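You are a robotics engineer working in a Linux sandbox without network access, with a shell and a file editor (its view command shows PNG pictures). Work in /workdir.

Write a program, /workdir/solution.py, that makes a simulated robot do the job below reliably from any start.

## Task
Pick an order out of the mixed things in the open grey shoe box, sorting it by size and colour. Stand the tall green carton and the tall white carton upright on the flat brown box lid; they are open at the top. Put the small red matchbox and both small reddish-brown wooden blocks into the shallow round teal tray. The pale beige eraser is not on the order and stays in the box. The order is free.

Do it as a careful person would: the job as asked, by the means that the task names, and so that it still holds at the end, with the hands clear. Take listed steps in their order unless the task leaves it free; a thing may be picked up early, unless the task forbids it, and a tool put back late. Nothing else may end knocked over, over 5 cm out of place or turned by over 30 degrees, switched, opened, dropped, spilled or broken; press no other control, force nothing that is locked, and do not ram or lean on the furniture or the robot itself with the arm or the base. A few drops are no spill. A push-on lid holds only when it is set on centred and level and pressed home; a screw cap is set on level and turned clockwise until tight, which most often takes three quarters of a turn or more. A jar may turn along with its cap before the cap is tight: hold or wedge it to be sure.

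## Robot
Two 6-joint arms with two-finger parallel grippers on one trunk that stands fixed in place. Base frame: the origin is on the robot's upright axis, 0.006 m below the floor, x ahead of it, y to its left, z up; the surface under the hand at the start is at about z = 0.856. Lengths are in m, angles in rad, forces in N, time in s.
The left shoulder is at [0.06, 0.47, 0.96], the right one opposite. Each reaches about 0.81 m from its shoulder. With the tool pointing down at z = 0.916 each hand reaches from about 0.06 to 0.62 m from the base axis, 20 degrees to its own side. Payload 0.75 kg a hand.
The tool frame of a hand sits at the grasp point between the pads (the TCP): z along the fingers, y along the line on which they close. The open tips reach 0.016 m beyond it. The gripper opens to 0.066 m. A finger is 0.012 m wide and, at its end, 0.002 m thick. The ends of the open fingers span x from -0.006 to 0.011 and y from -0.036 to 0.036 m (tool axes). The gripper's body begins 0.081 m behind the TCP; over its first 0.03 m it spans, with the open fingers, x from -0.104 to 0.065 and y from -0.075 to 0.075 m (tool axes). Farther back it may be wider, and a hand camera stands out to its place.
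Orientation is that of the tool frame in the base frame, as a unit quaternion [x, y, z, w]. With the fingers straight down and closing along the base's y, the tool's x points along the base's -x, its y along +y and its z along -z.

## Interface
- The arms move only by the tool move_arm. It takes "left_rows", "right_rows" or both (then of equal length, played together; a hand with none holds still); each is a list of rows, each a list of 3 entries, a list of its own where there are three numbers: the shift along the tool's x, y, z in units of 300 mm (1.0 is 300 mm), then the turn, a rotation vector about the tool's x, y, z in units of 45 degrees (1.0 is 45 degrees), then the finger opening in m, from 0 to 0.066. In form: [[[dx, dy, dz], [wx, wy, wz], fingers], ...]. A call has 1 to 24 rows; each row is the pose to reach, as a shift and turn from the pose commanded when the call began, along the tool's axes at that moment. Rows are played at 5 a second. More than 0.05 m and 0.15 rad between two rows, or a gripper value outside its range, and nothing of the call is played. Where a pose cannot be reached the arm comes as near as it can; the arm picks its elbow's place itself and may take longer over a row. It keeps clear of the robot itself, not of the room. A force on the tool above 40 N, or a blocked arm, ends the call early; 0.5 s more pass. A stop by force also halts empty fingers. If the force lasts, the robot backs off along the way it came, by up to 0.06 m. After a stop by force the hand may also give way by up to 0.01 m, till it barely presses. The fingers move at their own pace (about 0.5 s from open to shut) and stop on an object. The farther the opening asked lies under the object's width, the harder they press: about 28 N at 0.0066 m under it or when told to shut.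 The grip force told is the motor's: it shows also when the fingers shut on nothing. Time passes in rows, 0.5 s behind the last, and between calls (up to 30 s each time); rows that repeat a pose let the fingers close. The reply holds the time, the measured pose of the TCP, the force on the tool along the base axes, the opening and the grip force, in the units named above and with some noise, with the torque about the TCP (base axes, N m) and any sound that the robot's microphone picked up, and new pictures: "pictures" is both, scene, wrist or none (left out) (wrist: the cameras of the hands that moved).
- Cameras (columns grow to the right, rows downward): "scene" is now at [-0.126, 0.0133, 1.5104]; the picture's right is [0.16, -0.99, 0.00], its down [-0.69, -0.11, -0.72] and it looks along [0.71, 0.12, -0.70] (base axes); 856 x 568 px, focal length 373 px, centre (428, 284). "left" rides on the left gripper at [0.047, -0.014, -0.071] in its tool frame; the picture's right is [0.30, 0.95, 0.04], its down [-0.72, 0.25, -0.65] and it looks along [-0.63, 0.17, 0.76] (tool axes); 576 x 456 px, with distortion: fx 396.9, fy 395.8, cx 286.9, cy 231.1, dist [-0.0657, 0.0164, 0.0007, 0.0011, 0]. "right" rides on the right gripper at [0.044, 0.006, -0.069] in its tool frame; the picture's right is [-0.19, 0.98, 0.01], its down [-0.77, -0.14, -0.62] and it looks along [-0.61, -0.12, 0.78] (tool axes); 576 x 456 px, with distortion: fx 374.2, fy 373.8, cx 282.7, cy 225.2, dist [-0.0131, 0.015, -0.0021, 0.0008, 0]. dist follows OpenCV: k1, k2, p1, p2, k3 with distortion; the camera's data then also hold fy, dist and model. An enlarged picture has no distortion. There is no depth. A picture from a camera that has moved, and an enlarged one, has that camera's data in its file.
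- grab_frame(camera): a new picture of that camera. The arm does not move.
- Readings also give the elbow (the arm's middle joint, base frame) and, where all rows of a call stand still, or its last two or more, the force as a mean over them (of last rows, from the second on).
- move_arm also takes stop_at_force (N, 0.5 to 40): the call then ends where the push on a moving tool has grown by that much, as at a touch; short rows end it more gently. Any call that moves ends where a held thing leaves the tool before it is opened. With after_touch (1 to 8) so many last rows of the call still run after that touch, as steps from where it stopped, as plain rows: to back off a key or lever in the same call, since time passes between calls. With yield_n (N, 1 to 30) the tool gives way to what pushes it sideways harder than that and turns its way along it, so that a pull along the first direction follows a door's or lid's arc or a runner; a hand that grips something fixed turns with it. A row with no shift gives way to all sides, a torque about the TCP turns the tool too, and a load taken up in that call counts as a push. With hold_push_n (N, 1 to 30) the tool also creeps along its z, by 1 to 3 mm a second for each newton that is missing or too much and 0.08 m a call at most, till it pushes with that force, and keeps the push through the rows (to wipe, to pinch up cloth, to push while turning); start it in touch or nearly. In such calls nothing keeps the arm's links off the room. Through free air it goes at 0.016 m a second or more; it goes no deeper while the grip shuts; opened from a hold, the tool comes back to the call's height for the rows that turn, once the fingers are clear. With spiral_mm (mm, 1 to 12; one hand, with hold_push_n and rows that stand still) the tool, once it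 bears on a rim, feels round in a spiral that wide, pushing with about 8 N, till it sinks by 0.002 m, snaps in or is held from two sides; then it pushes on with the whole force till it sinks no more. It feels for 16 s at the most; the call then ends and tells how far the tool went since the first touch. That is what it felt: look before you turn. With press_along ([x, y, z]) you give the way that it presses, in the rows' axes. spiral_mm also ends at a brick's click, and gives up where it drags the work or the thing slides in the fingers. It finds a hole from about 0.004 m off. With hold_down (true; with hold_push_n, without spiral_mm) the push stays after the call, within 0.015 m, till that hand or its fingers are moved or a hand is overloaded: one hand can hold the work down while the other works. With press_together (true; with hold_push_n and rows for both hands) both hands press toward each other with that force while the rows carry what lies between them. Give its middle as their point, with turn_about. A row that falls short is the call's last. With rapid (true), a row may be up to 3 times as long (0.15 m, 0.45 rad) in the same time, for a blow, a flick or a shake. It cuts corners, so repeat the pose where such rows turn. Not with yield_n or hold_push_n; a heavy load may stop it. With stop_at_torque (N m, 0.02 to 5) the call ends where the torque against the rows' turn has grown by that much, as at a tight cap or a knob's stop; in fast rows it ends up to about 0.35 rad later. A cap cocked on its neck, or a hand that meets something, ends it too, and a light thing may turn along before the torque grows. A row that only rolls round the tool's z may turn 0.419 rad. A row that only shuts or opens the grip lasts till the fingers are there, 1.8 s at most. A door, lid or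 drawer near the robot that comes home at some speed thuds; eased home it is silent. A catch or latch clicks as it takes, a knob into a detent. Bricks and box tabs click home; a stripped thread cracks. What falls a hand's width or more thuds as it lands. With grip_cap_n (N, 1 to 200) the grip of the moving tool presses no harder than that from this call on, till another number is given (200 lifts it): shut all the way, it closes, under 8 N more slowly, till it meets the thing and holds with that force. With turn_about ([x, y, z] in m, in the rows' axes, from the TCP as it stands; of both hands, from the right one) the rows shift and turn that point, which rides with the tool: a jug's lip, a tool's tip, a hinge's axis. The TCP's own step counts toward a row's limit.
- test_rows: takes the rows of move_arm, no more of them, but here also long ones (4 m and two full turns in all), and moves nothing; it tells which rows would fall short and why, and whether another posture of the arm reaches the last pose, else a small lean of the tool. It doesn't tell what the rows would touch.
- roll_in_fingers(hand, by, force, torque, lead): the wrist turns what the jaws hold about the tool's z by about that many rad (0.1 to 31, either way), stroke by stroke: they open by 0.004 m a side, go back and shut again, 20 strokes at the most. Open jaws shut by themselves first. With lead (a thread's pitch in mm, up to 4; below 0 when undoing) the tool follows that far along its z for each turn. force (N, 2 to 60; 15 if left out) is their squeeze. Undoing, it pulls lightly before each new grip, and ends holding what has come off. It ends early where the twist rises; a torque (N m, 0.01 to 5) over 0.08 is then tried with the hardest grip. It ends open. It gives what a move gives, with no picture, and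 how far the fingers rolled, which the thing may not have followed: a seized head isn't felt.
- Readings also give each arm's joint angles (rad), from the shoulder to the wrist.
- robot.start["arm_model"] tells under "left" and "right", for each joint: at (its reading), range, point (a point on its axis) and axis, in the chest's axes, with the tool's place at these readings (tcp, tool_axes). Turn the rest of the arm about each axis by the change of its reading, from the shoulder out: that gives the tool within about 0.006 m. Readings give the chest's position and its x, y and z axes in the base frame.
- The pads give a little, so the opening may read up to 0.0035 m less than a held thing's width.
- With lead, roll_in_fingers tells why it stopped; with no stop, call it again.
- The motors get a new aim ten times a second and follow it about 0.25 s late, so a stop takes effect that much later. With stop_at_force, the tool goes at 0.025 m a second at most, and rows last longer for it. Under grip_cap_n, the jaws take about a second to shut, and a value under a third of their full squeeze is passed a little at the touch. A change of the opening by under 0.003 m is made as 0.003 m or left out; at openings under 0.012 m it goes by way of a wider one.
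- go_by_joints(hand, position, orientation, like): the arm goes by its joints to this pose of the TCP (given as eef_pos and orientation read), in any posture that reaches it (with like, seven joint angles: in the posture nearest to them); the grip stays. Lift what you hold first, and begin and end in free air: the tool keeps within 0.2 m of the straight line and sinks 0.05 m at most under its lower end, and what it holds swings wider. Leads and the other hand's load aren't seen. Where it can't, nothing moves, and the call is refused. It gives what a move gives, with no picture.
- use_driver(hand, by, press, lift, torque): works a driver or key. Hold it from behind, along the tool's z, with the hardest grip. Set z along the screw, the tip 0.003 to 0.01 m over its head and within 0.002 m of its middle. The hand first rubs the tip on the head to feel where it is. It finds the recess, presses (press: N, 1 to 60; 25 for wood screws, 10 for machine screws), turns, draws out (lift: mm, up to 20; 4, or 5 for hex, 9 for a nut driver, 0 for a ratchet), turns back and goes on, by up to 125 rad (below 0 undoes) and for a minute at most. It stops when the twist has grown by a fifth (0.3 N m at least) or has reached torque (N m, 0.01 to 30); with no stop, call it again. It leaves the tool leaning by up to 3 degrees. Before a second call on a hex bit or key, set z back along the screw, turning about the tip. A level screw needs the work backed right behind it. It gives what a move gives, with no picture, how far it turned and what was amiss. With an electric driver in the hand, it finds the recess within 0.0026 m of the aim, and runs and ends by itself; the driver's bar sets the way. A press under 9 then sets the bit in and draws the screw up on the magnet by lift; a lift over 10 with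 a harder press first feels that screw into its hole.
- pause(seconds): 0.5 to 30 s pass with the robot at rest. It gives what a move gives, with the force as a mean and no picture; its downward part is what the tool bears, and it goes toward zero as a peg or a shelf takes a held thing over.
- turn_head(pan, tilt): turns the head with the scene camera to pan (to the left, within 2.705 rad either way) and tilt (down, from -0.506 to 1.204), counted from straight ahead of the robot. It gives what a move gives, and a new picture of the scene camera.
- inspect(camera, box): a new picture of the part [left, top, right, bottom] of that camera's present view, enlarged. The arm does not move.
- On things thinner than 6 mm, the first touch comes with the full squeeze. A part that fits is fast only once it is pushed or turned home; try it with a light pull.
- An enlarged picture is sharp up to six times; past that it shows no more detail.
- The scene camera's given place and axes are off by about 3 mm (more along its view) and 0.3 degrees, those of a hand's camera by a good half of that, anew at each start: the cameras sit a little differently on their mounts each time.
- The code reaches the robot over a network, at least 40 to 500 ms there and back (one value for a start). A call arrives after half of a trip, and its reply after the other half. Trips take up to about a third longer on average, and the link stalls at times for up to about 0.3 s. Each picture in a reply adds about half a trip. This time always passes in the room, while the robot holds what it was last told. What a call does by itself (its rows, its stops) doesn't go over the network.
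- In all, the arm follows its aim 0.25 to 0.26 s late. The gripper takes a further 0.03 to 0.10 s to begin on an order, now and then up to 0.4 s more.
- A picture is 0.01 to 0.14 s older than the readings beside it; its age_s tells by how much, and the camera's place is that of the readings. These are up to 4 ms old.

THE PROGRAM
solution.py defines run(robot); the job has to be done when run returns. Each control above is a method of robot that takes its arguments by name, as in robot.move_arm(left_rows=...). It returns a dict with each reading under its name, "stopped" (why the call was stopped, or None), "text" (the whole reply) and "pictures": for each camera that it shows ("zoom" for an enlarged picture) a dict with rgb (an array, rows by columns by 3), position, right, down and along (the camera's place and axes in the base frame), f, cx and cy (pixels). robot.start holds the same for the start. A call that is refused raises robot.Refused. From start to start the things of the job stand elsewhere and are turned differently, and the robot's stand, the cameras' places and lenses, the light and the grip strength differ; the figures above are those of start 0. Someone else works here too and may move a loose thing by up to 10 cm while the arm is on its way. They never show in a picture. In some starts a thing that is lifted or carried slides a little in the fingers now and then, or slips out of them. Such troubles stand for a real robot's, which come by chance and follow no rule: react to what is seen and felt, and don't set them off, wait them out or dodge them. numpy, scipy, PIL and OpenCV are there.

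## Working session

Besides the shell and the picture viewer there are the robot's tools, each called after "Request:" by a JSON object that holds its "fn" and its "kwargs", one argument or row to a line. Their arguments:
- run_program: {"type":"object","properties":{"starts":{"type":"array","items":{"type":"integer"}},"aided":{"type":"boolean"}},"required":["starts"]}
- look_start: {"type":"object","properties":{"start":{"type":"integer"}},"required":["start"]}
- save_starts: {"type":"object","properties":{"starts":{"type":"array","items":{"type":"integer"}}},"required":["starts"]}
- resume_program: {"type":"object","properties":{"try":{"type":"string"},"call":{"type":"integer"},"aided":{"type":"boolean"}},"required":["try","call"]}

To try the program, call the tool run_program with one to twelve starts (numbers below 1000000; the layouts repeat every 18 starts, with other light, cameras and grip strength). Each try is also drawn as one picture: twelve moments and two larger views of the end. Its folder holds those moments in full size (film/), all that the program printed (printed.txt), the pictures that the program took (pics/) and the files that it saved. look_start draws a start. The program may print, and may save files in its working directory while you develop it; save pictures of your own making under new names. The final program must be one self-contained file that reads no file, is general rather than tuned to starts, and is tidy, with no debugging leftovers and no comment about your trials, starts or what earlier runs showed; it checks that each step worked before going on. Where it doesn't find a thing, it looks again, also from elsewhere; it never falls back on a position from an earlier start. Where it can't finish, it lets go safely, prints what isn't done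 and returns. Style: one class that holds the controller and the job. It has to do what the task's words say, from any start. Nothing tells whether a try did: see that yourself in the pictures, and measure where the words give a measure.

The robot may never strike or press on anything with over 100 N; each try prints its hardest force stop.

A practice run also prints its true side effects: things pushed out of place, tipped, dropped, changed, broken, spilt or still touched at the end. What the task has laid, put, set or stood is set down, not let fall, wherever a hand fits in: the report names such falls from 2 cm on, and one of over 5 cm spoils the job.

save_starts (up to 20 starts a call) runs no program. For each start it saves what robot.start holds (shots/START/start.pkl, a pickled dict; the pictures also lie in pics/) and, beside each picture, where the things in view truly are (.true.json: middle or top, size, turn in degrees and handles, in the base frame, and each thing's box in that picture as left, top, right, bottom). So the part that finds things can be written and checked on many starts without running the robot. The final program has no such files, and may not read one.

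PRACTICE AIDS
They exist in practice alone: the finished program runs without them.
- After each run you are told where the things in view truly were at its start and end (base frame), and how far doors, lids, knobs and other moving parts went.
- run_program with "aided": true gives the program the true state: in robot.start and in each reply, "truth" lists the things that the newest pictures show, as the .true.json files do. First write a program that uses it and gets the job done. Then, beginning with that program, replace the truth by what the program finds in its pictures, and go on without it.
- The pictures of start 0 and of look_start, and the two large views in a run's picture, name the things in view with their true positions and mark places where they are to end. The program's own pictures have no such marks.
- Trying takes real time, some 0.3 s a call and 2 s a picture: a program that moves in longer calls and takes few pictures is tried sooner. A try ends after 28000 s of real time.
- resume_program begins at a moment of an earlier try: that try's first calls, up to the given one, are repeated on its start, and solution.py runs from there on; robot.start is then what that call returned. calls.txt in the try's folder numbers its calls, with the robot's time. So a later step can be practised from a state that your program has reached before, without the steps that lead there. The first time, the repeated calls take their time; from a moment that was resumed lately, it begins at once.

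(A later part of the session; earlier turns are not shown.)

Request:
{"fn": "run_program", "kwargs": {
  "starts": [6012,6013,6014,6015,6016,6017,6018,6019,6020]
}}

```text
start 6012: the program ran to its end; ended at 393 s after 186 calls; force stops 0; side effects: none; picture: runs/034_start6012/film.png
truly, at the start (base frame, m): pasta box middle [0.447, 0.14, 0.949], turned 8.0 degrees; box lid middle [0.448, 0.361, 0.874], turned -94.0 degrees; fragrant rice box middle [0.437, 0.067, 0.947], turned -176.0 degrees; matchbox middle [0.439, -0.022, 0.867], turned -76.0 degrees; teal lid top [0.433, -0.334, 0.86], turned -173.0 degrees; cedar block middle [0.509, -0.015, 0.869], turned 140.0 degrees; cedar block middle [0.384, -0.011, 0.869], turned 89.0 degrees; shoe box middle [0.432, 0.027, 0.916], turned -94.0 degrees; suede eraser middle [0.469, -0.096, 0.87], turned -94.0 degrees; tub lid middle [0.433, -0.334, 0.866], turned -173.0 degrees; left table drawer middle [0.502, 0.2, 0.755], slid to 0.0 (shut 0.0, open 0.32); left sneaker's shoelace middle [0.704, 0.1, 0.884]
truly, at the end (base frame, m): pasta box middle [0.451, 0.416, 0.98], turned 23.0 degrees; box lid middle [0.449, 0.361, 0.874], turned -94.0 degrees; fragrant rice box middle [0.445, 0.302, 0.978], turned -161.0 degrees; matchbox middle [0.47, -0.331, 0.867], turned -45.0 degrees; teal lid top [0.427, -0.335, 0.86], turned -172.0 degrees; cedar block middle [0.412, -0.301, 0.87], turned 100.0 degrees; cedar block middle [0.409, -0.369, 0.87], turned 90.0 degrees; tub lid middle [0.427, -0.335, 0.866], turned -172.0 degrees; serving spoon middle [0.607, -0.347, 0.922], turned -92.0 degrees; mesh scourer middle [0.609, -0.473, 0.901]; steel bowl middle [0.689, -0.379, 0.982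], turned -94.0 degrees; table spoon middle [0.623, -0.33, 0.879], turned -95.0 degrees
truly, parts that move: left table drawer slides from 0 (shut) to 320 (open) mm: 0 at the start, 0 to 0 on the way, 0 at the end; shoe tongue turns from 0 (shut) to 60 (open) degrees: -1.1 at the start, -1.1 to 0.1 on the way, -1.1 at the end; right eyelet flap turns from 0 (shut) to 95 (open) degrees: -0.4 at the start, -0.4 to -0.4 on the way, -0.4 at the end; shoe tongue turns from 0 (shut) to 60 (open) degrees: -1.1 at the start, -1.1 to -1.1 on the way, -1.1 at the end; shoe tongue turns from 0 (shut) to 60 (open) degrees: -0.3 at the start, -0.3 to -0.3 on the way, -0.3 at the end; left eyelet flap turns from 0 (shut) to 95 (open) degrees: -0.5 at the start, -0.5 to -0.5 on the way, -0.5 at the end; right table drawer slides from 0 (shut) to 320 (open) mm: 0 at the start, 0 to 0 on the way, 0 at the end
The order is complete.

start 6013: the program ran to its end; ended at 479 s after 209 calls; force stops 0; side effects: none; picture: runs/034_start6013/film.png
truly, at the start (base frame, m): pasta box middle [0.376, 0.097, 0.945], turned -8.0 degrees; box lid middle [0.378, 0.312, 0.869], turned -94.0 degrees; fragrant rice box middle [0.36, 0.012, 0.946], turned 3.0 degrees; matchbox middle [0.431, -0.054, 0.862], turned -145.0 degrees; teal lid top [0.362, -0.369, 0.855], turned -19.0 degrees; cedar block middle [0.375, -0.068, 0.866], turned 91.0 degrees; cedar block middle [0.307, -0.075, 0.866], turned 81.0 degrees; shoe box middle [0.361, -0.026, 0.912], turned -93.0 degrees; suede eraser middle [0.399, -0.149, 0.865], turned -93.0 degrees; left table drawer middle [0.43, 0.148, 0.751], slid to 0.0 (shut 0.0, open 0.32); tub lid middle [0.362, -0.369, 0.862],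 turned -19.0 degrees; lace end middle [0.641, -0.121, 0.908]; shoe tongue middle [0.667, -0.103, 0.945], turned to -1.1 degrees (shut 0.0, open 60.0); left sneaker's shoelace middle [0.627, 0.038, 0.88]; lace end middle [0.689, -0.065, 0.904]; drinking glass middle [0.626, -0.309, 0.906], turned -93.0 degrees
truly, at the end (base frame, m): pasta box middle [0.384, 0.371, 0.976], turned 8.0 degrees; box lid middle [0.378, 0.312, 0.869], turned -94.0 degrees; fragrant rice box middle [0.377, 0.26, 0.977], turned 2.0 degrees; matchbox middle [0.343, -0.403, 0.862], turned -108.0 degrees; teal lid top [0.366, -0.366, 0.855], turned -20.0 degrees; cedar block middle [0.411, -0.364, 0.866], turned 76.0 degrees; cedar block middle [0.347, -0.334, 0.866], turned 83.0 degrees; serving spoon middle [0.539, -0.399, 0.918], turned -91.0 degrees; tub lid middle [0.366, -0.366, 0.862], turned -20.0 degrees; steel bowl middle [0.621, -0.43, 0.977], turned -93.0 degrees; mesh scourer middle [0.542, -0.525, 0.897]; table spoon middle [0.555, -0.382, 0.874], turned -94.0 degrees; fork middle [0.567, -0.375, 0.873], turned 88.0 degrees; plastic salad plate middle [0.688, -0.476, 0.967], turned -93.0 degrees; wooden stirring paddle middle [0.627, -0.358, 0.917], turned -93.0 degrees; drinking glass middle [0.626, -0.309, 0.906], turned -93.0 degrees
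truly, parts that move: left table drawer slides from 0 (shut) to 320 (open) mm: 0 at the start, 0 to 0 on the way, 0 at the end; shoe tongue turns from 0 (shut) to 60 (open) degrees: -1.1 at the start, -1.1 to 0.1 on the way, -1.1 at the end; right table drawer slides from 0 (shut) to 320 (open) mm: 0 at the start, 0 to 0 on the way, 0 at the end; left eyelet flap turns from 0 (shut) to 95 (open) degrees: -0.6 at the start, -0.6 to -0.6 on the way, -0.6 at the end; right eyelet flap turns from 0 (shut) to 95 (open) degrees: -0.4 at the start, -0.4 to -0.4 on the way, -0.4 at the end; shoe tongue turns from 0 (shut) to 60 (open) degrees: -1.1 at the start, -1.1 to -1.1 on the way, -1.1 at the end; shoe tongue turns from 0 (shut) to 60 (open) degrees: -1.1 at the start, -1.1 to -1.1 on the way, -1.1 at the end; shoe tongue turns from 0 (shut) to 60 (open) degrees: -0.3 at the start, -0.3 to -0.3 on the way, -0.3 at the end
Setback: the green carton has slid down in the fingers
The order is complete.

start 6014: the program ran to its end; ended at 629 s after 286 calls; force stops 0; side effects: none; picture: runs/034_start6014/film.png
truly, at the start (base frame, m): pasta box middle [0.363, -0.01, 0.936], turned 176.0 degrees; box lid middle [0.351, 0.206, 0.859], turned -87.0 degrees; fragrant rice box middle [0.376, -0.092, 0.935], turned -178.0 degrees; matchbox middle [0.377, -0.19, 0.852], turned -63.0 degrees; teal lid top [0.38, -0.483, 0.845], turned -68.0 degrees; cedar block middle [0.444, -0.174, 0.855], turned 94.0 degrees; cedar block middle [0.318, -0.171, 0.855], turned 92.0 degrees; shoe box middle [0.371, -0.129, 0.901], turned -87.0 degrees; suede eraser middle [0.422, -0.247, 0.855], turned -87.0 degrees; left table drawer middle [0.422, 0.052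, 0.74], slid to 0.0 (shut 0.0, open 0.32); tub lid middle [0.38, -0.483, 0.851], turned -68.0 degrees; left sneaker's shoelace middle [0.633, -0.025, 0.869]; lace end middle [0.659, -0.194, 0.897]; shoe tongue middle [0.683, -0.174, 0.934], turned to -1.1 degrees (shut 0.0, open 60.0)
truly, at the end (base frame, m): pasta box middle [0.345, 0.261, 0.967], turned 175.0 degrees; box lid middle [0.352, 0.205, 0.859], turned -87.0 degrees; fragrant rice box middle [0.354, 0.146, 0.966], turned 180.0 degrees; matchbox middle [0.434, -0.487, 0.852], turned -41.0 degrees; teal lid top [0.382, -0.483, 0.845], turned -68.0 degrees; cedar block middle [0.367, -0.53, 0.855], turned -11.0 degrees; cedar block middle [0.367, -0.455, 0.855], turned 62.0 degrees; tub lid middle [0.382, -0.483, 0.851], turned -68.0 degrees; serving spoon middle [0.587, -0.481, 0.907], turned -85.0 degrees; steel bowl middle [0.671, -0.504, 0.967], turned -87.0 degrees; suede eraser middle [0.422, -0.255, 0.855], turned -88.0 degrees; table spoon middle [0.601, -0.462, 0.864], turned -88.0 degrees; mesh scourer middle [0.602, -0.606, 0.886]; fork middle [0.612, -0.454, 0.863], turned 93.0 degrees; drinking glass middle [0.664, -0.383, 0.896], turned -87.0 degrees; wooden stirring paddle middle [0.67, -0.432, 0.907], turned -87.0 degrees
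truly, parts that move: left table drawer slides from 0 (shut) to 320 (open) mm: 0 at the start, 0 to 0 on the way, 0 at the end; shoe tongue turns from 0 (shut) to 60 (open) degrees: -1.1 at the start, -1.1 to 0.1 on the way, -1.1 at the end; shoe tongue turns from 0 (shut) to 60 (open) degrees: 0 at the start, 0 to 0 on the way, 0 at the end; shoe tongue turns from 0 (shut) to 60 (open) degrees: 0.1 at the start, 0.1 to 0.1 on the way, 0.1 at the end; right eyelet flap turns from 0 (shut) to 95 (open) degrees: -0.4 at the start, -0.4 to -0.4 on the way, -0.4 at the end; shoe tongue turns from 0 (shut) to 60 (open) degrees: -1.1 at the start, -1.1 to -1.1 on the way, -1.1 at the end; shoe tongue turns from 0 (shut) to 60 (open) degrees: -1.1 at the start, -1.1 to -1.1 on the way, -1.1 at the end; shoe tongue turns from 0 (shut) to 60 (open) degrees: -0.2 at the start, -0.2 to -0.2 on the way, -0.2 at the end
Setback: the white carton has slid down in the fingers
Setback: the right arm stopped: stopped in row 6 (right hand): the held thing left the tool; the commanded pose is now the measured one
Setback: the right arm stopped: stopped in row 8 (right hand): the held thing left the tool; the commanded pose is now the measured one
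The order is complete.

start 6015: the program ran to its end; ended at 527 s after 217 calls; force stops 0; side effects: none; picture: runs/034_start6015/film.png
truly, at the start (base frame, m): pasta box middle [0.373, -0.012, 0.962], turned 167.0 degrees; box lid middle [0.397, 0.206, 0.875], turned -95.0 degrees; fragrant rice box middle [0.363, -0.098, 0.947], turned 165.0 degrees; matchbox middle [0.381, -0.192, 0.868], turned -11.0 degrees; teal lid top [0.338, -0.46, 0.861], turned -51.0 degrees; cedar block middle [0.445, -0.167, 0.87], turned -83.0 degrees; cedar block middle [0.316, -0.175, 0.87], turned -105.0 degrees; shoe box middle [0.374, -0.131, 0.917], turned -93.0 degrees; suede eraser middle [0.412, -0.253, 0.871], turned -93.0 degrees; tub lid middle [0.338, -0.46, 0.867], turned -51.0 degrees; left table drawer middle [0.442, 0.044, 0.757], slid to 0.0 (shut 0.0, open 0.32); lace end middle [0.654, -0.225, 0.913]; shoe tongue middle [0.68, -0.206, 0.951], turned to -1.1 degrees (shut 0.0, open 60.0); left sneaker's shoelace middle [0.654, -0.06, 0.885]; lace end middle [0.702, -0.169, 0.91]; drinking glass middle [0.64, -0.413, 0.912], turned -93.0 degrees
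truly, at the end (base frame, m): pasta box middle [0.402, 0.26, 0.992], turned 166.0 degrees; box lid middle [0.397, 0.206, 0.875], turned -95.0 degrees; fragrant rice box middle [0.394, 0.146, 0.978], turned 179.0 degrees; matchbox middle [0.382, -0.468, 0.868], turned -27.0 degrees; teal lid top [0.339, -0.46, 0.861], turned -51.0 degrees; cedar block middle [0.319, -0.509, 0.87], turned -22.0 degrees; cedar block middle [0.318, -0.43, 0.87], turned -118.0 degrees; tub lid middle [0.339, -0.46, 0.867], turned -51.0 degrees; serving spoon middle [0.553, -0.503, 0.923], turned -91.0 degrees; steel bowl middle [0.635, -0.534, 0.983], turned -93.0 degrees; table spoon middle [0.569, -0.485, 0.88], turned -94.0 degrees; mesh scourer middle [0.556, -0.629, 0.902]; fork middle [0.581, -0.479, 0.879], turned 88.0 degrees; suede eraser middle [0.416, -0.244, 0.871], turned -93.0 degrees; drinking glass middle [0.64, -0.413, 0.912], turned -93.0 degrees; wooden stirring paddle middle [0.641, -0.462, 0.923], turned -93.0 degrees
truly, parts that move: left table drawer slides from 0 (shut) to 320 (open) mm: 0 at the start, 0 to 0 on the way, 0 at the end; shoe tongue turns from 0 (shut) to 60 (open) degrees: -1.1 at the start, -1.1 to 0.1 on the way, -1.1 at the end; right table drawer slides from 0 (shut) to 320 (open) mm: 0 at the start, 0 to 0 on the way, 0 at the end; shoe tongue turns from 0 (shut) to 60 (open) degrees: -1.1 at the start, -1.1 to -1.1 on the way, -1.1 at the end; shoe tongue turns from 0 (shut) to 60 (open) degrees: -1.1 at the start, -1.1 to -1.1 on the way, -1.1 at the end; right eyelet flap turns from 0 (shut) to 95 (open) degrees: -0.4 at the start, -0.4 to -0.4 on the way, -0.4 at the end; shoe tongue turns from 0 (shut) to 60 (open) degrees: -0.3 at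 the start, -0.3 to -0.3 on the way, -0.3 at the end; left eyelet flap turns from 0 (shut) to 95 (open) degrees: -0.5 at the start, -0.5 to -0.5 on the way, -0.5 at the end
The order is complete.

start 6016: the program ran to its end; ended at 624 s after 250 calls; force stops 0; side effects: none; picture: runs/034_start6016/film.png
truly, at the start (base frame, m): pasta box middle [0.386, 0.029, 0.943], turned -166.0 degrees; box lid middle [0.377, 0.257, 0.86], turned -89.0 degrees; fragrant rice box middle [0.391, -0.041, 0.933], turned 15.0 degrees; matchbox middle [0.33, -0.124, 0.853], turned 146.0 degrees; teal lid top [0.362, -0.378, 0.846], turned 166.0 degrees; cedar block middle [0.448, -0.128, 0.855], turned 41.0 degrees; cedar block middle [0.394, -0.117, 0.855], turned -94.0 degrees; shoe box middle [0.389, -0.078, 0.902], turned -89.0 degrees; suede eraser middle [0.436, -0.197, 0.856], turned -89.0 degrees; tub lid middle [0.362, -0.378, 0.852], turned 166.0 degrees; left table drawer middle [0.444, 0.102, 0.742], slid to 0.0 (shut 0.0, open 0.32); lace end middle [0.675, -0.15, 0.898]; shoe tongue middle [0.7, -0.13, 0.935], turned to -1.1 degrees (shut 0.0, open 60.0); left sneaker's shoelace middle [0.644, 0.017, 0.87]
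truly, at the end (base frame, m): pasta box middle [0.378, 0.306, 0.974], turned -167.0 degrees; box lid middle [0.377, 0.257, 0.86], turned -89.0 degrees; fragrant rice box middle [0.38, 0.199, 0.964], turned 15.0 degrees; matchbox middle [0.345, -0.412, 0.853], turned 85.0 degrees; teal lid top [0.366, -0.375, 0.846], turned 166.0 degrees; cedar block middle [0.344, -0.341, 0.855], turned 28.0 degrees; cedar block middle [0.405, -0.378, 0.855], turned -108.0 degrees; tub lid middle [0.366, -0.375, 0.852], turned 166.0 degrees; serving spoon middle [0.595, -0.435, 0.908], turned -87.0 degrees; steel bowl middle [0.679, -0.46, 0.968], turned -89.0 degrees; mesh scourer middle [0.608, -0.561, 0.887]; suede eraser middle [0.435, -0.202, 0.856], turned -89.0 degrees; fork middle [0.621, -0.409, 0.864], turned 92.0 degrees
truly, parts that move: left table drawer slides from 0 (shut) to 320 (open) mm: 0 at the start, 0 to 0 on the way, 0 at the end; shoe tongue turns from 0 (shut) to 60 (open) degrees: -1.1 at the start, -1.1 to 0.1 on the way, -1.1 at the end; right eyelet flap turns from 0 (shut) to 95 (open) degrees: -0.4 at the start, -0.4 to -0.4 on the way, -0.4 at the end; shoe tongue turns from 0 (shut) to 60 (open) degrees: -1.1 at the start, -1.1 to -1.1 on the way, -1.1 at the end; shoe tongue turns from 0 (shut) to 60 (open) degrees: -0.3 at the start, -0.3 to -0.3 on the way, -0.3 at the end; shoe tongue turns from 0 (shut) to 60 (open) degrees: -1.1 at the start, -1.1 to -1.1 on the way, -1.1 at the end; shoe tongue turns from 0 (shut) to 60 (open) degrees: 0.1 at the start, 0.1 to 0.1 on the way, 0.1 at the end; shoe tongue turns from 0 (shut) to 60 (open) degrees: 0 at the start, 0 to 0 on the way, 0 at the end
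Setback: the matchbox is not where it was
The order is complete.

start 6017: the program ran to its end; ended at 444 s after 188 calls; force stops 0; side effects: none; picture: runs/034_start6017/film.png
truly, at the start (base frame, m): pasta box middle [0.361, 0.084, 0.934], turned -175.0 degrees; box lid middle [0.338, 0.301, 0.859], turned -85.0 degrees; fragrant rice box middle [0.376, -0.001, 0.933], turned 5.0 degrees; matchbox middle [0.445, -0.082, 0.852], turned -138.0 degrees; teal lid top [0.376, -0.363, 0.845], turned 32.0 degrees; cedar block middle [0.326, -0.097, 0.855], turned 118.0 degrees; cedar block middle [0.379, -0.075, 0.855], turned 75.0 degrees; shoe box middle [0.37, -0.036, 0.902], turned -85.0 degrees; suede eraser middle [0.425, -0.152, 0.855], turned -85.0 degrees; tub lid middle [0.376, -0.363, 0.852], turned 32.0 degrees; left table drawer middle [0.415, 0.146, 0.741], slid to 0.0 (shut 0.0, open 0.32); lace end middle [0.661, -0.091, 0.898]; left sneaker's shoelace middle [0.614, 0.073, 0.87]; shoe tongue middle [0.684, -0.07, 0.935], turned to -1.1 degrees (shut 0.0, open 60.0); drinking glass middle [0.672, -0.28, 0.897], turned -85.0 degrees; serving spoon middle [0.598, -0.381, 0.908], turned -83.0 degrees
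truly, at the end (base frame, m): pasta box middle [0.338, 0.354, 0.965], turned -175.0 degrees; box lid middle [0.338, 0.301, 0.859], turned -85.0 degrees; fragrant rice box middle [0.342, 0.242, 0.964], turned 4.0 degrees; matchbox middle [0.356, -0.335, 0.852], turned -117.0 degrees; teal lid top [0.378, -0.361, 0.845], turned 32.0 degrees; cedar block middle [0.36, -0.402, 0.855], turned 75.0 degrees; cedar block middle [0.422, -0.364, 0.855], turned 93.0 degrees; tub lid middle [0.378, -0.361, 0.852], turned 32.0 degrees; serving spoon middle [0.598, -0.381, 0.908], turned -83.0 degrees; mesh scourer middle [0.619, -0.505, 0.887]; steel bowl middle [0.684, -0.4, 0.968], turned -85.0 degrees; shoe tongue middle [0.706, 0.452, 0.968], turned to 0.1 degrees (shut 0.0, open 60.0); lace end middle [0.672, 0.471, 0.914]; table spoon middle [0.612, -0.361, 0.865], turned -86.0 degrees; lace end middle [0.679, 0.425, 0.913]; plastic tumbler middle [0.686, -0.4, 0.924], turned -85.0 degrees
truly, parts that move: left table drawer slides from 0 (shut) to 320 (open) mm: 0 at the start, 0 to 0 on the way, 0 at the end; shoe tongue turns from 0 (shut) to 60 (open) degrees: -1.1 at the start, -1.1 to 0.1 on the way, 0.1 at the end; shoe tongue turns from 0 (shut) to 60 (open) degrees: -1.1 at the start, -1.1 to -1.1 on the way, -1.1 at the end; shoe tongue turns from 0 (shut) to 60 (open) degrees: 0.1 at the start, 0.1 to 0.1 on the way, 0.1 at the end; right eyelet flap turns from 0 (shut) to 95 (open) degrees: -0.4 at the start, -0.4 to -0.4 on the way, -0.4 at the end; shoe tongue turns from 0 (shut) to 60 (open) degrees: 0 at the start, 0 to 0 on the way, 0 at the end; left eyelet flap turns from 0 (shut) to 95 (open) degrees: -0.6 at the start, -0.6 to -0.6 on the way, -0.6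 at the end; shoe tongue turns from 0 (shut) to 60 (open) degrees: -0.3 at the start, -0.3 to -0.3 on the way, -0.3 at the end
The order is complete.

start 6018: the program ran to its end; ended at 587 s after 229 calls; force stops 0; side effects: none; picture: runs/034_start6018/film.png
truly, at the start (base frame, m): pasta box middle [0.368, 0.021, 0.944], turned -168.0 degrees; box lid middle [0.344, 0.24, 0.869], turned -84.0 degrees; fragrant rice box middle [0.388, -0.057, 0.935], turned -172.0 degrees; matchbox middle [0.334, -0.138, 0.862], turned 96.0 degrees; teal lid top [0.437, -0.455, 0.855], turned -5.0 degrees; cedar block middle [0.46, -0.113, 0.866], turned -80.0 degrees; cedar block middle [0.393, -0.131, 0.866], turned 156.0 degrees; shoe box middle [0.384, -0.092, 0.912], turned -84.0 degrees; suede eraser middle [0.442, -0.207, 0.865], turned -84.0 degrees; left table drawer middle [0.424, 0.091, 0.751], slid to 0.0 (shut 0.0, open 0.32); tub lid middle [0.437, -0.455, 0.862], turned -5.0 degrees; left sneaker's shoelace middle [0.633, 0.032, 0.88]; lace end middle [0.676, -0.14, 0.908]; shoe tongue middle [0.698, -0.118, 0.945], turned to -1.1 degrees (shut 0.0, open 60.0); drinking glass middle [0.692, -0.328, 0.907], turned -84.0 degrees
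truly, at the end (base frame, m): pasta box middle [0.342, 0.294, 0.975], turned -168.0 degrees; box lid middle [0.344, 0.24, 0.869], turned -84.0 degrees; fragrant rice box middle [0.352, 0.178, 0.966], turned -157.0 degrees; matchbox middle [0.422, -0.423, 0.862], turned 156.0 degrees; teal lid top [0.439, -0.455, 0.855], turned -5.0 degrees; cedar block middle [0.418, -0.492, 0.866], turned -79.0 degrees; cedar block middle [0.485, -0.459, 0.866], turned 155.0 degrees; tub lid middle [0.439, -0.455, 0.862], turned -5.0 degrees; serving spoon middle [0.621, -0.431, 0.918], turned -82.0 degrees; suede eraser middle [0.438, -0.211, 0.865], turned -84.0 degrees; steel bowl middle [0.707, -0.448, 0.978], turned -84.0 degrees; lace end middle [0.673, 0.422, 0.924]; mesh scourer middle [0.644, -0.555, 0.897]; shoe tongue middle [0.707, 0.404, 0.978], turned to 0.1 degrees (shut 0.0, open 60.0); table spoon middle [0.634, -0.411, 0.875], turned -85.0 degrees; lace end middle [0.681, 0.376, 0.923]
truly, parts that move: left table drawer slides from 0 (shut) to 320 (open) mm: 0 at the start, 0 to 0 on the way, 0 at the end; shoe tongue turns from 0 (shut) to 60 (open) degrees: -1.1 at the start, -1.1 to 0.1 on the way, 0.1 at the end; shoe tongue turns from 0 (shut) to 60 (open) degrees: -1.1 at the start, -1.1 to -1.1 on the way, -1.1 at the end; shoe tongue turns from 0 (shut) to 60 (open) degrees: 0.1 at the start, 0.1 to 0.1 on the way, 0.1 at the end; right eyelet flap turns from 0 (shut) to 95 (open) degrees: -0.4 at the start, -0.4 to -0.4 on the way, -0.4 at the end; shoe tongue turns from 0 (shut) to 60 (open) degrees: -1.1 at the start, -1.1 to -1.1 on the way, -1.1 at the end; shoe tongue turns from 0 (shut) to 60 (open) degrees: 0 at the start, 0 to 0 on the way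, 0 at the end; left eyelet flap turns from 0 (shut) to 95 (open) degrees: -0.5 at the start, -0.5 to -0.5 on the way, -0.5 at the end
Setback: the matchbox has moved
The order is complete.

start 6019: the program ran to its end; ended at 539 s after 220 calls; force stops 0; side effects: none; picture: runs/034_start6019/film.png
truly, at the start (base frame, m): pasta box middle [0.339, 0.015, 0.961], turned 174.0 degrees; box lid middle [0.343, 0.237, 0.872], turned -93.0 degrees; fragrant rice box middle [0.346, -0.071, 0.946], turned -179.0 degrees; matchbox middle [0.34, -0.131, 0.866], turned 179.0 degrees; teal lid top [0.358, -0.432, 0.858], turned -167.0 degrees; cedar block middle [0.407, -0.153, 0.868], turned 107.0 degrees; cedar block middle [0.284, -0.154, 0.868], turned 97.0 degrees; shoe box middle [0.336, -0.105, 0.915], turned -91.0 degrees; suede eraser middle [0.377, -0.226, 0.868], turned -91.0 degrees; tub lid middle [0.358, -0.432, 0.865], turned -167.0 degrees; lace end middle [0.618, -0.19, 0.911]; shoe tongue middle [0.644, -0.172, 0.948], turned to -1.1 degrees (shut 0.0, open 60.0); left table drawer middle [0.399, 0.071, 0.754], slid to 0.0 (shut 0.0, open 0.32); left sneaker's shoelace middle [0.596, -0.031, 0.882]; drinking glass middle [0.61, -0.379, 0.909], turned -92.0 degrees; lace end middle [0.664, -0.133, 0.907]
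truly, at the end (base frame, m): pasta box middle [0.347, 0.293, 0.992], turned 175.0 degrees; box lid middle [0.344, 0.237, 0.872], turned -93.0 degrees; fragrant rice box middle [0.343, 0.179, 0.977], turned -180.0 degrees; matchbox middle [0.404, -0.431, 0.866], turned 149.0 degrees; teal lid top [0.358, -0.432, 0.858], turned -167.0 degrees; cedar block middle [0.342, -0.467, 0.868], turned 137.0 degrees; cedar block middle [0.337, -0.394, 0.868], turned 67.0 degrees; serving spoon middle [0.525, -0.472, 0.921], turned -89.0 degrees; tub lid middle [0.358, -0.432, 0.865], turned -167.0 degrees; steel bowl middle [0.609, -0.5, 0.981], turned -91.0 degrees; mesh scourer middle [0.533, -0.598, 0.9]; table spoon middle [0.541, -0.454, 0.877], turned -92.0 degrees; fork middle [0.553, -0.447, 0.876], turned 89.0 degrees; wooden stirring paddle middle [0.612, -0.428, 0.92], turned -91.0 degrees; drinking glass middle [0.61, -0.379, 0.909], turned -92.0 degrees; suede eraser middle [0.378, -0.234, 0.868], turned -92.0 degrees
truly, parts that move: shoe tongue turns from 0 (shut) to 60 (open) degrees: -1.1 at the start, -1.1 to 0.1 on the way, -1.1 at the end; left table drawer slides from 0 (shut) to 320 (open) mm: 0 at the start, 0 to 0 on the way, 0 at the end; right eyelet flap turns from 0 (shut) to 95 (open) degrees: -0.4 at the start, -0.4 to -0.4 on the way, -0.4 at the end; shoe tongue turns from 0 (shut) to 60 (open) degrees: -1.1 at the start, -1.1 to -1.1 on the way, -1.1 at the end; shoe tongue turns from 0 (shut) to 60 (open) degrees: -0.3 at the start, -0.3 to -0.3 on the way, -0.3 at the end; shoe tongue turns from 0 (shut) to 60 (open) degrees: -1.1 at the start, -1.1 to -1.1 on the way, -1.1 at the end; left eyelet flap turns from 0 (shut) to 95 (open)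 degrees: -0.6 at the start, -0.6 to -0.6 on the way, -0.6 at the end; right table drawer slides from 0 (shut) to 320 (open) mm: 0 at the start, 0 to 0 on the way, 0 at the end
The order is complete.

start 6020: the program ran to its end; ended at 505 s after 189 calls; force stops 0; side effects: none; picture: runs/034_start6020/film.png
truly, at the start (base frame, m): pasta box middle [0.42, 0.125, 0.952], turned -13.0 degrees; box lid middle [0.442, 0.354, 0.864], turned -94.0 degrees; fragrant rice box middle [0.414, 0.048, 0.929], turned 160.0 degrees; matchbox middle [0.355, -0.018, 0.857], turned 78.0 degrees; teal lid top [0.397, -0.364, 0.85], turned -175.0 degrees; cedar block middle [0.412, -0.036, 0.86], turned -158.0 degrees; cedar block middle [0.484, -0.017, 0.86], turned 123.0 degrees; shoe box middle [0.41, 0.01, 0.906], turned -96.0 degrees; suede eraser middle [0.443, -0.114, 0.86], turned -96.0 degrees; left table drawer middle [0.485, 0.182, 0.746], slid to 0.0 (shut 0.0, open 0.32); tub lid middle [0.397, -0.364, 0.857], turned -175.0 degrees; left sneaker's shoelace middle [0.689, 0.065, 0.874]; lace end middle [0.686, -0.095, 0.903]
truly, at the end (base frame, m): pasta box middle [0.449, 0.411, 0.982], turned 17.0 degrees; box lid middle [0.443, 0.354, 0.864], turned -94.0 degrees; fragrant rice box middle [0.441, 0.295, 0.959], turned -170.0 degrees; matchbox middle [0.377, -0.333, 0.857], turned 78.0 degrees; teal lid top [0.401, -0.363, 0.85], turned -175.0 degrees; cedar block middle [0.429, -0.376, 0.86], turned -130.0 degrees; cedar block middle [0.378, -0.408, 0.86], turned 133.0 degrees; serving spoon middle [0.573, -0.369, 0.913], turned -94.0 degrees; tub lid middle [0.401, -0.363, 0.857], turned -175.0 degrees; mesh scourer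 middle [0.571, -0.495, 0.891]; steel bowl middle [0.654, -0.403, 0.972], turned -96.0 degrees; plastic salad plate middle [0.718, -0.452, 0.962], turned -96.0 degrees; right table drawer middle [0.427, -0.417, 0.746], slid to 0.0 (shut 0.0, open 0.32)
truly, parts that move: left table drawer slides from 0 (shut) to 320 (open) mm: 0 at the start, 0 to 0 on the way, 0 at the end; right table drawer slides from 0 (shut) to 320 (open) mm: 0 at the start, 0 to 0 on the way, 0 at the end; shoe tongue turns from 0 (shut) to 60 (open) degrees: -1.1 at the start, -1.1 to 0.1 on the way, -1.1 at the end; shoe tongue turns from 0 (shut) to 60 (open) degrees: 0.1 at the start, 0.1 to 0.1 on the way, 0.1 at the end; shoe tongue turns from 0 (shut) to 60 (open) degrees: 0 at the start, 0 to 0 on the way, 0 at the end; left eyelet flap turns from 0 (shut) to 95 (open) degrees: -0.6 at the start, -0.6 to -0.6 on the way, -0.6 at the end; right eyelet flap turns from 0 (shut) to 95 (open) degrees: -0.4 at the start, -0.4 to -0.4 on the way, -0.4 at the end; shoe tongue turns from 0 (shut) to 60 (open) degrees: -1.1 at the start, -1.1 to -1.1 on the way, -1.1 at the end
The order is complete.
```

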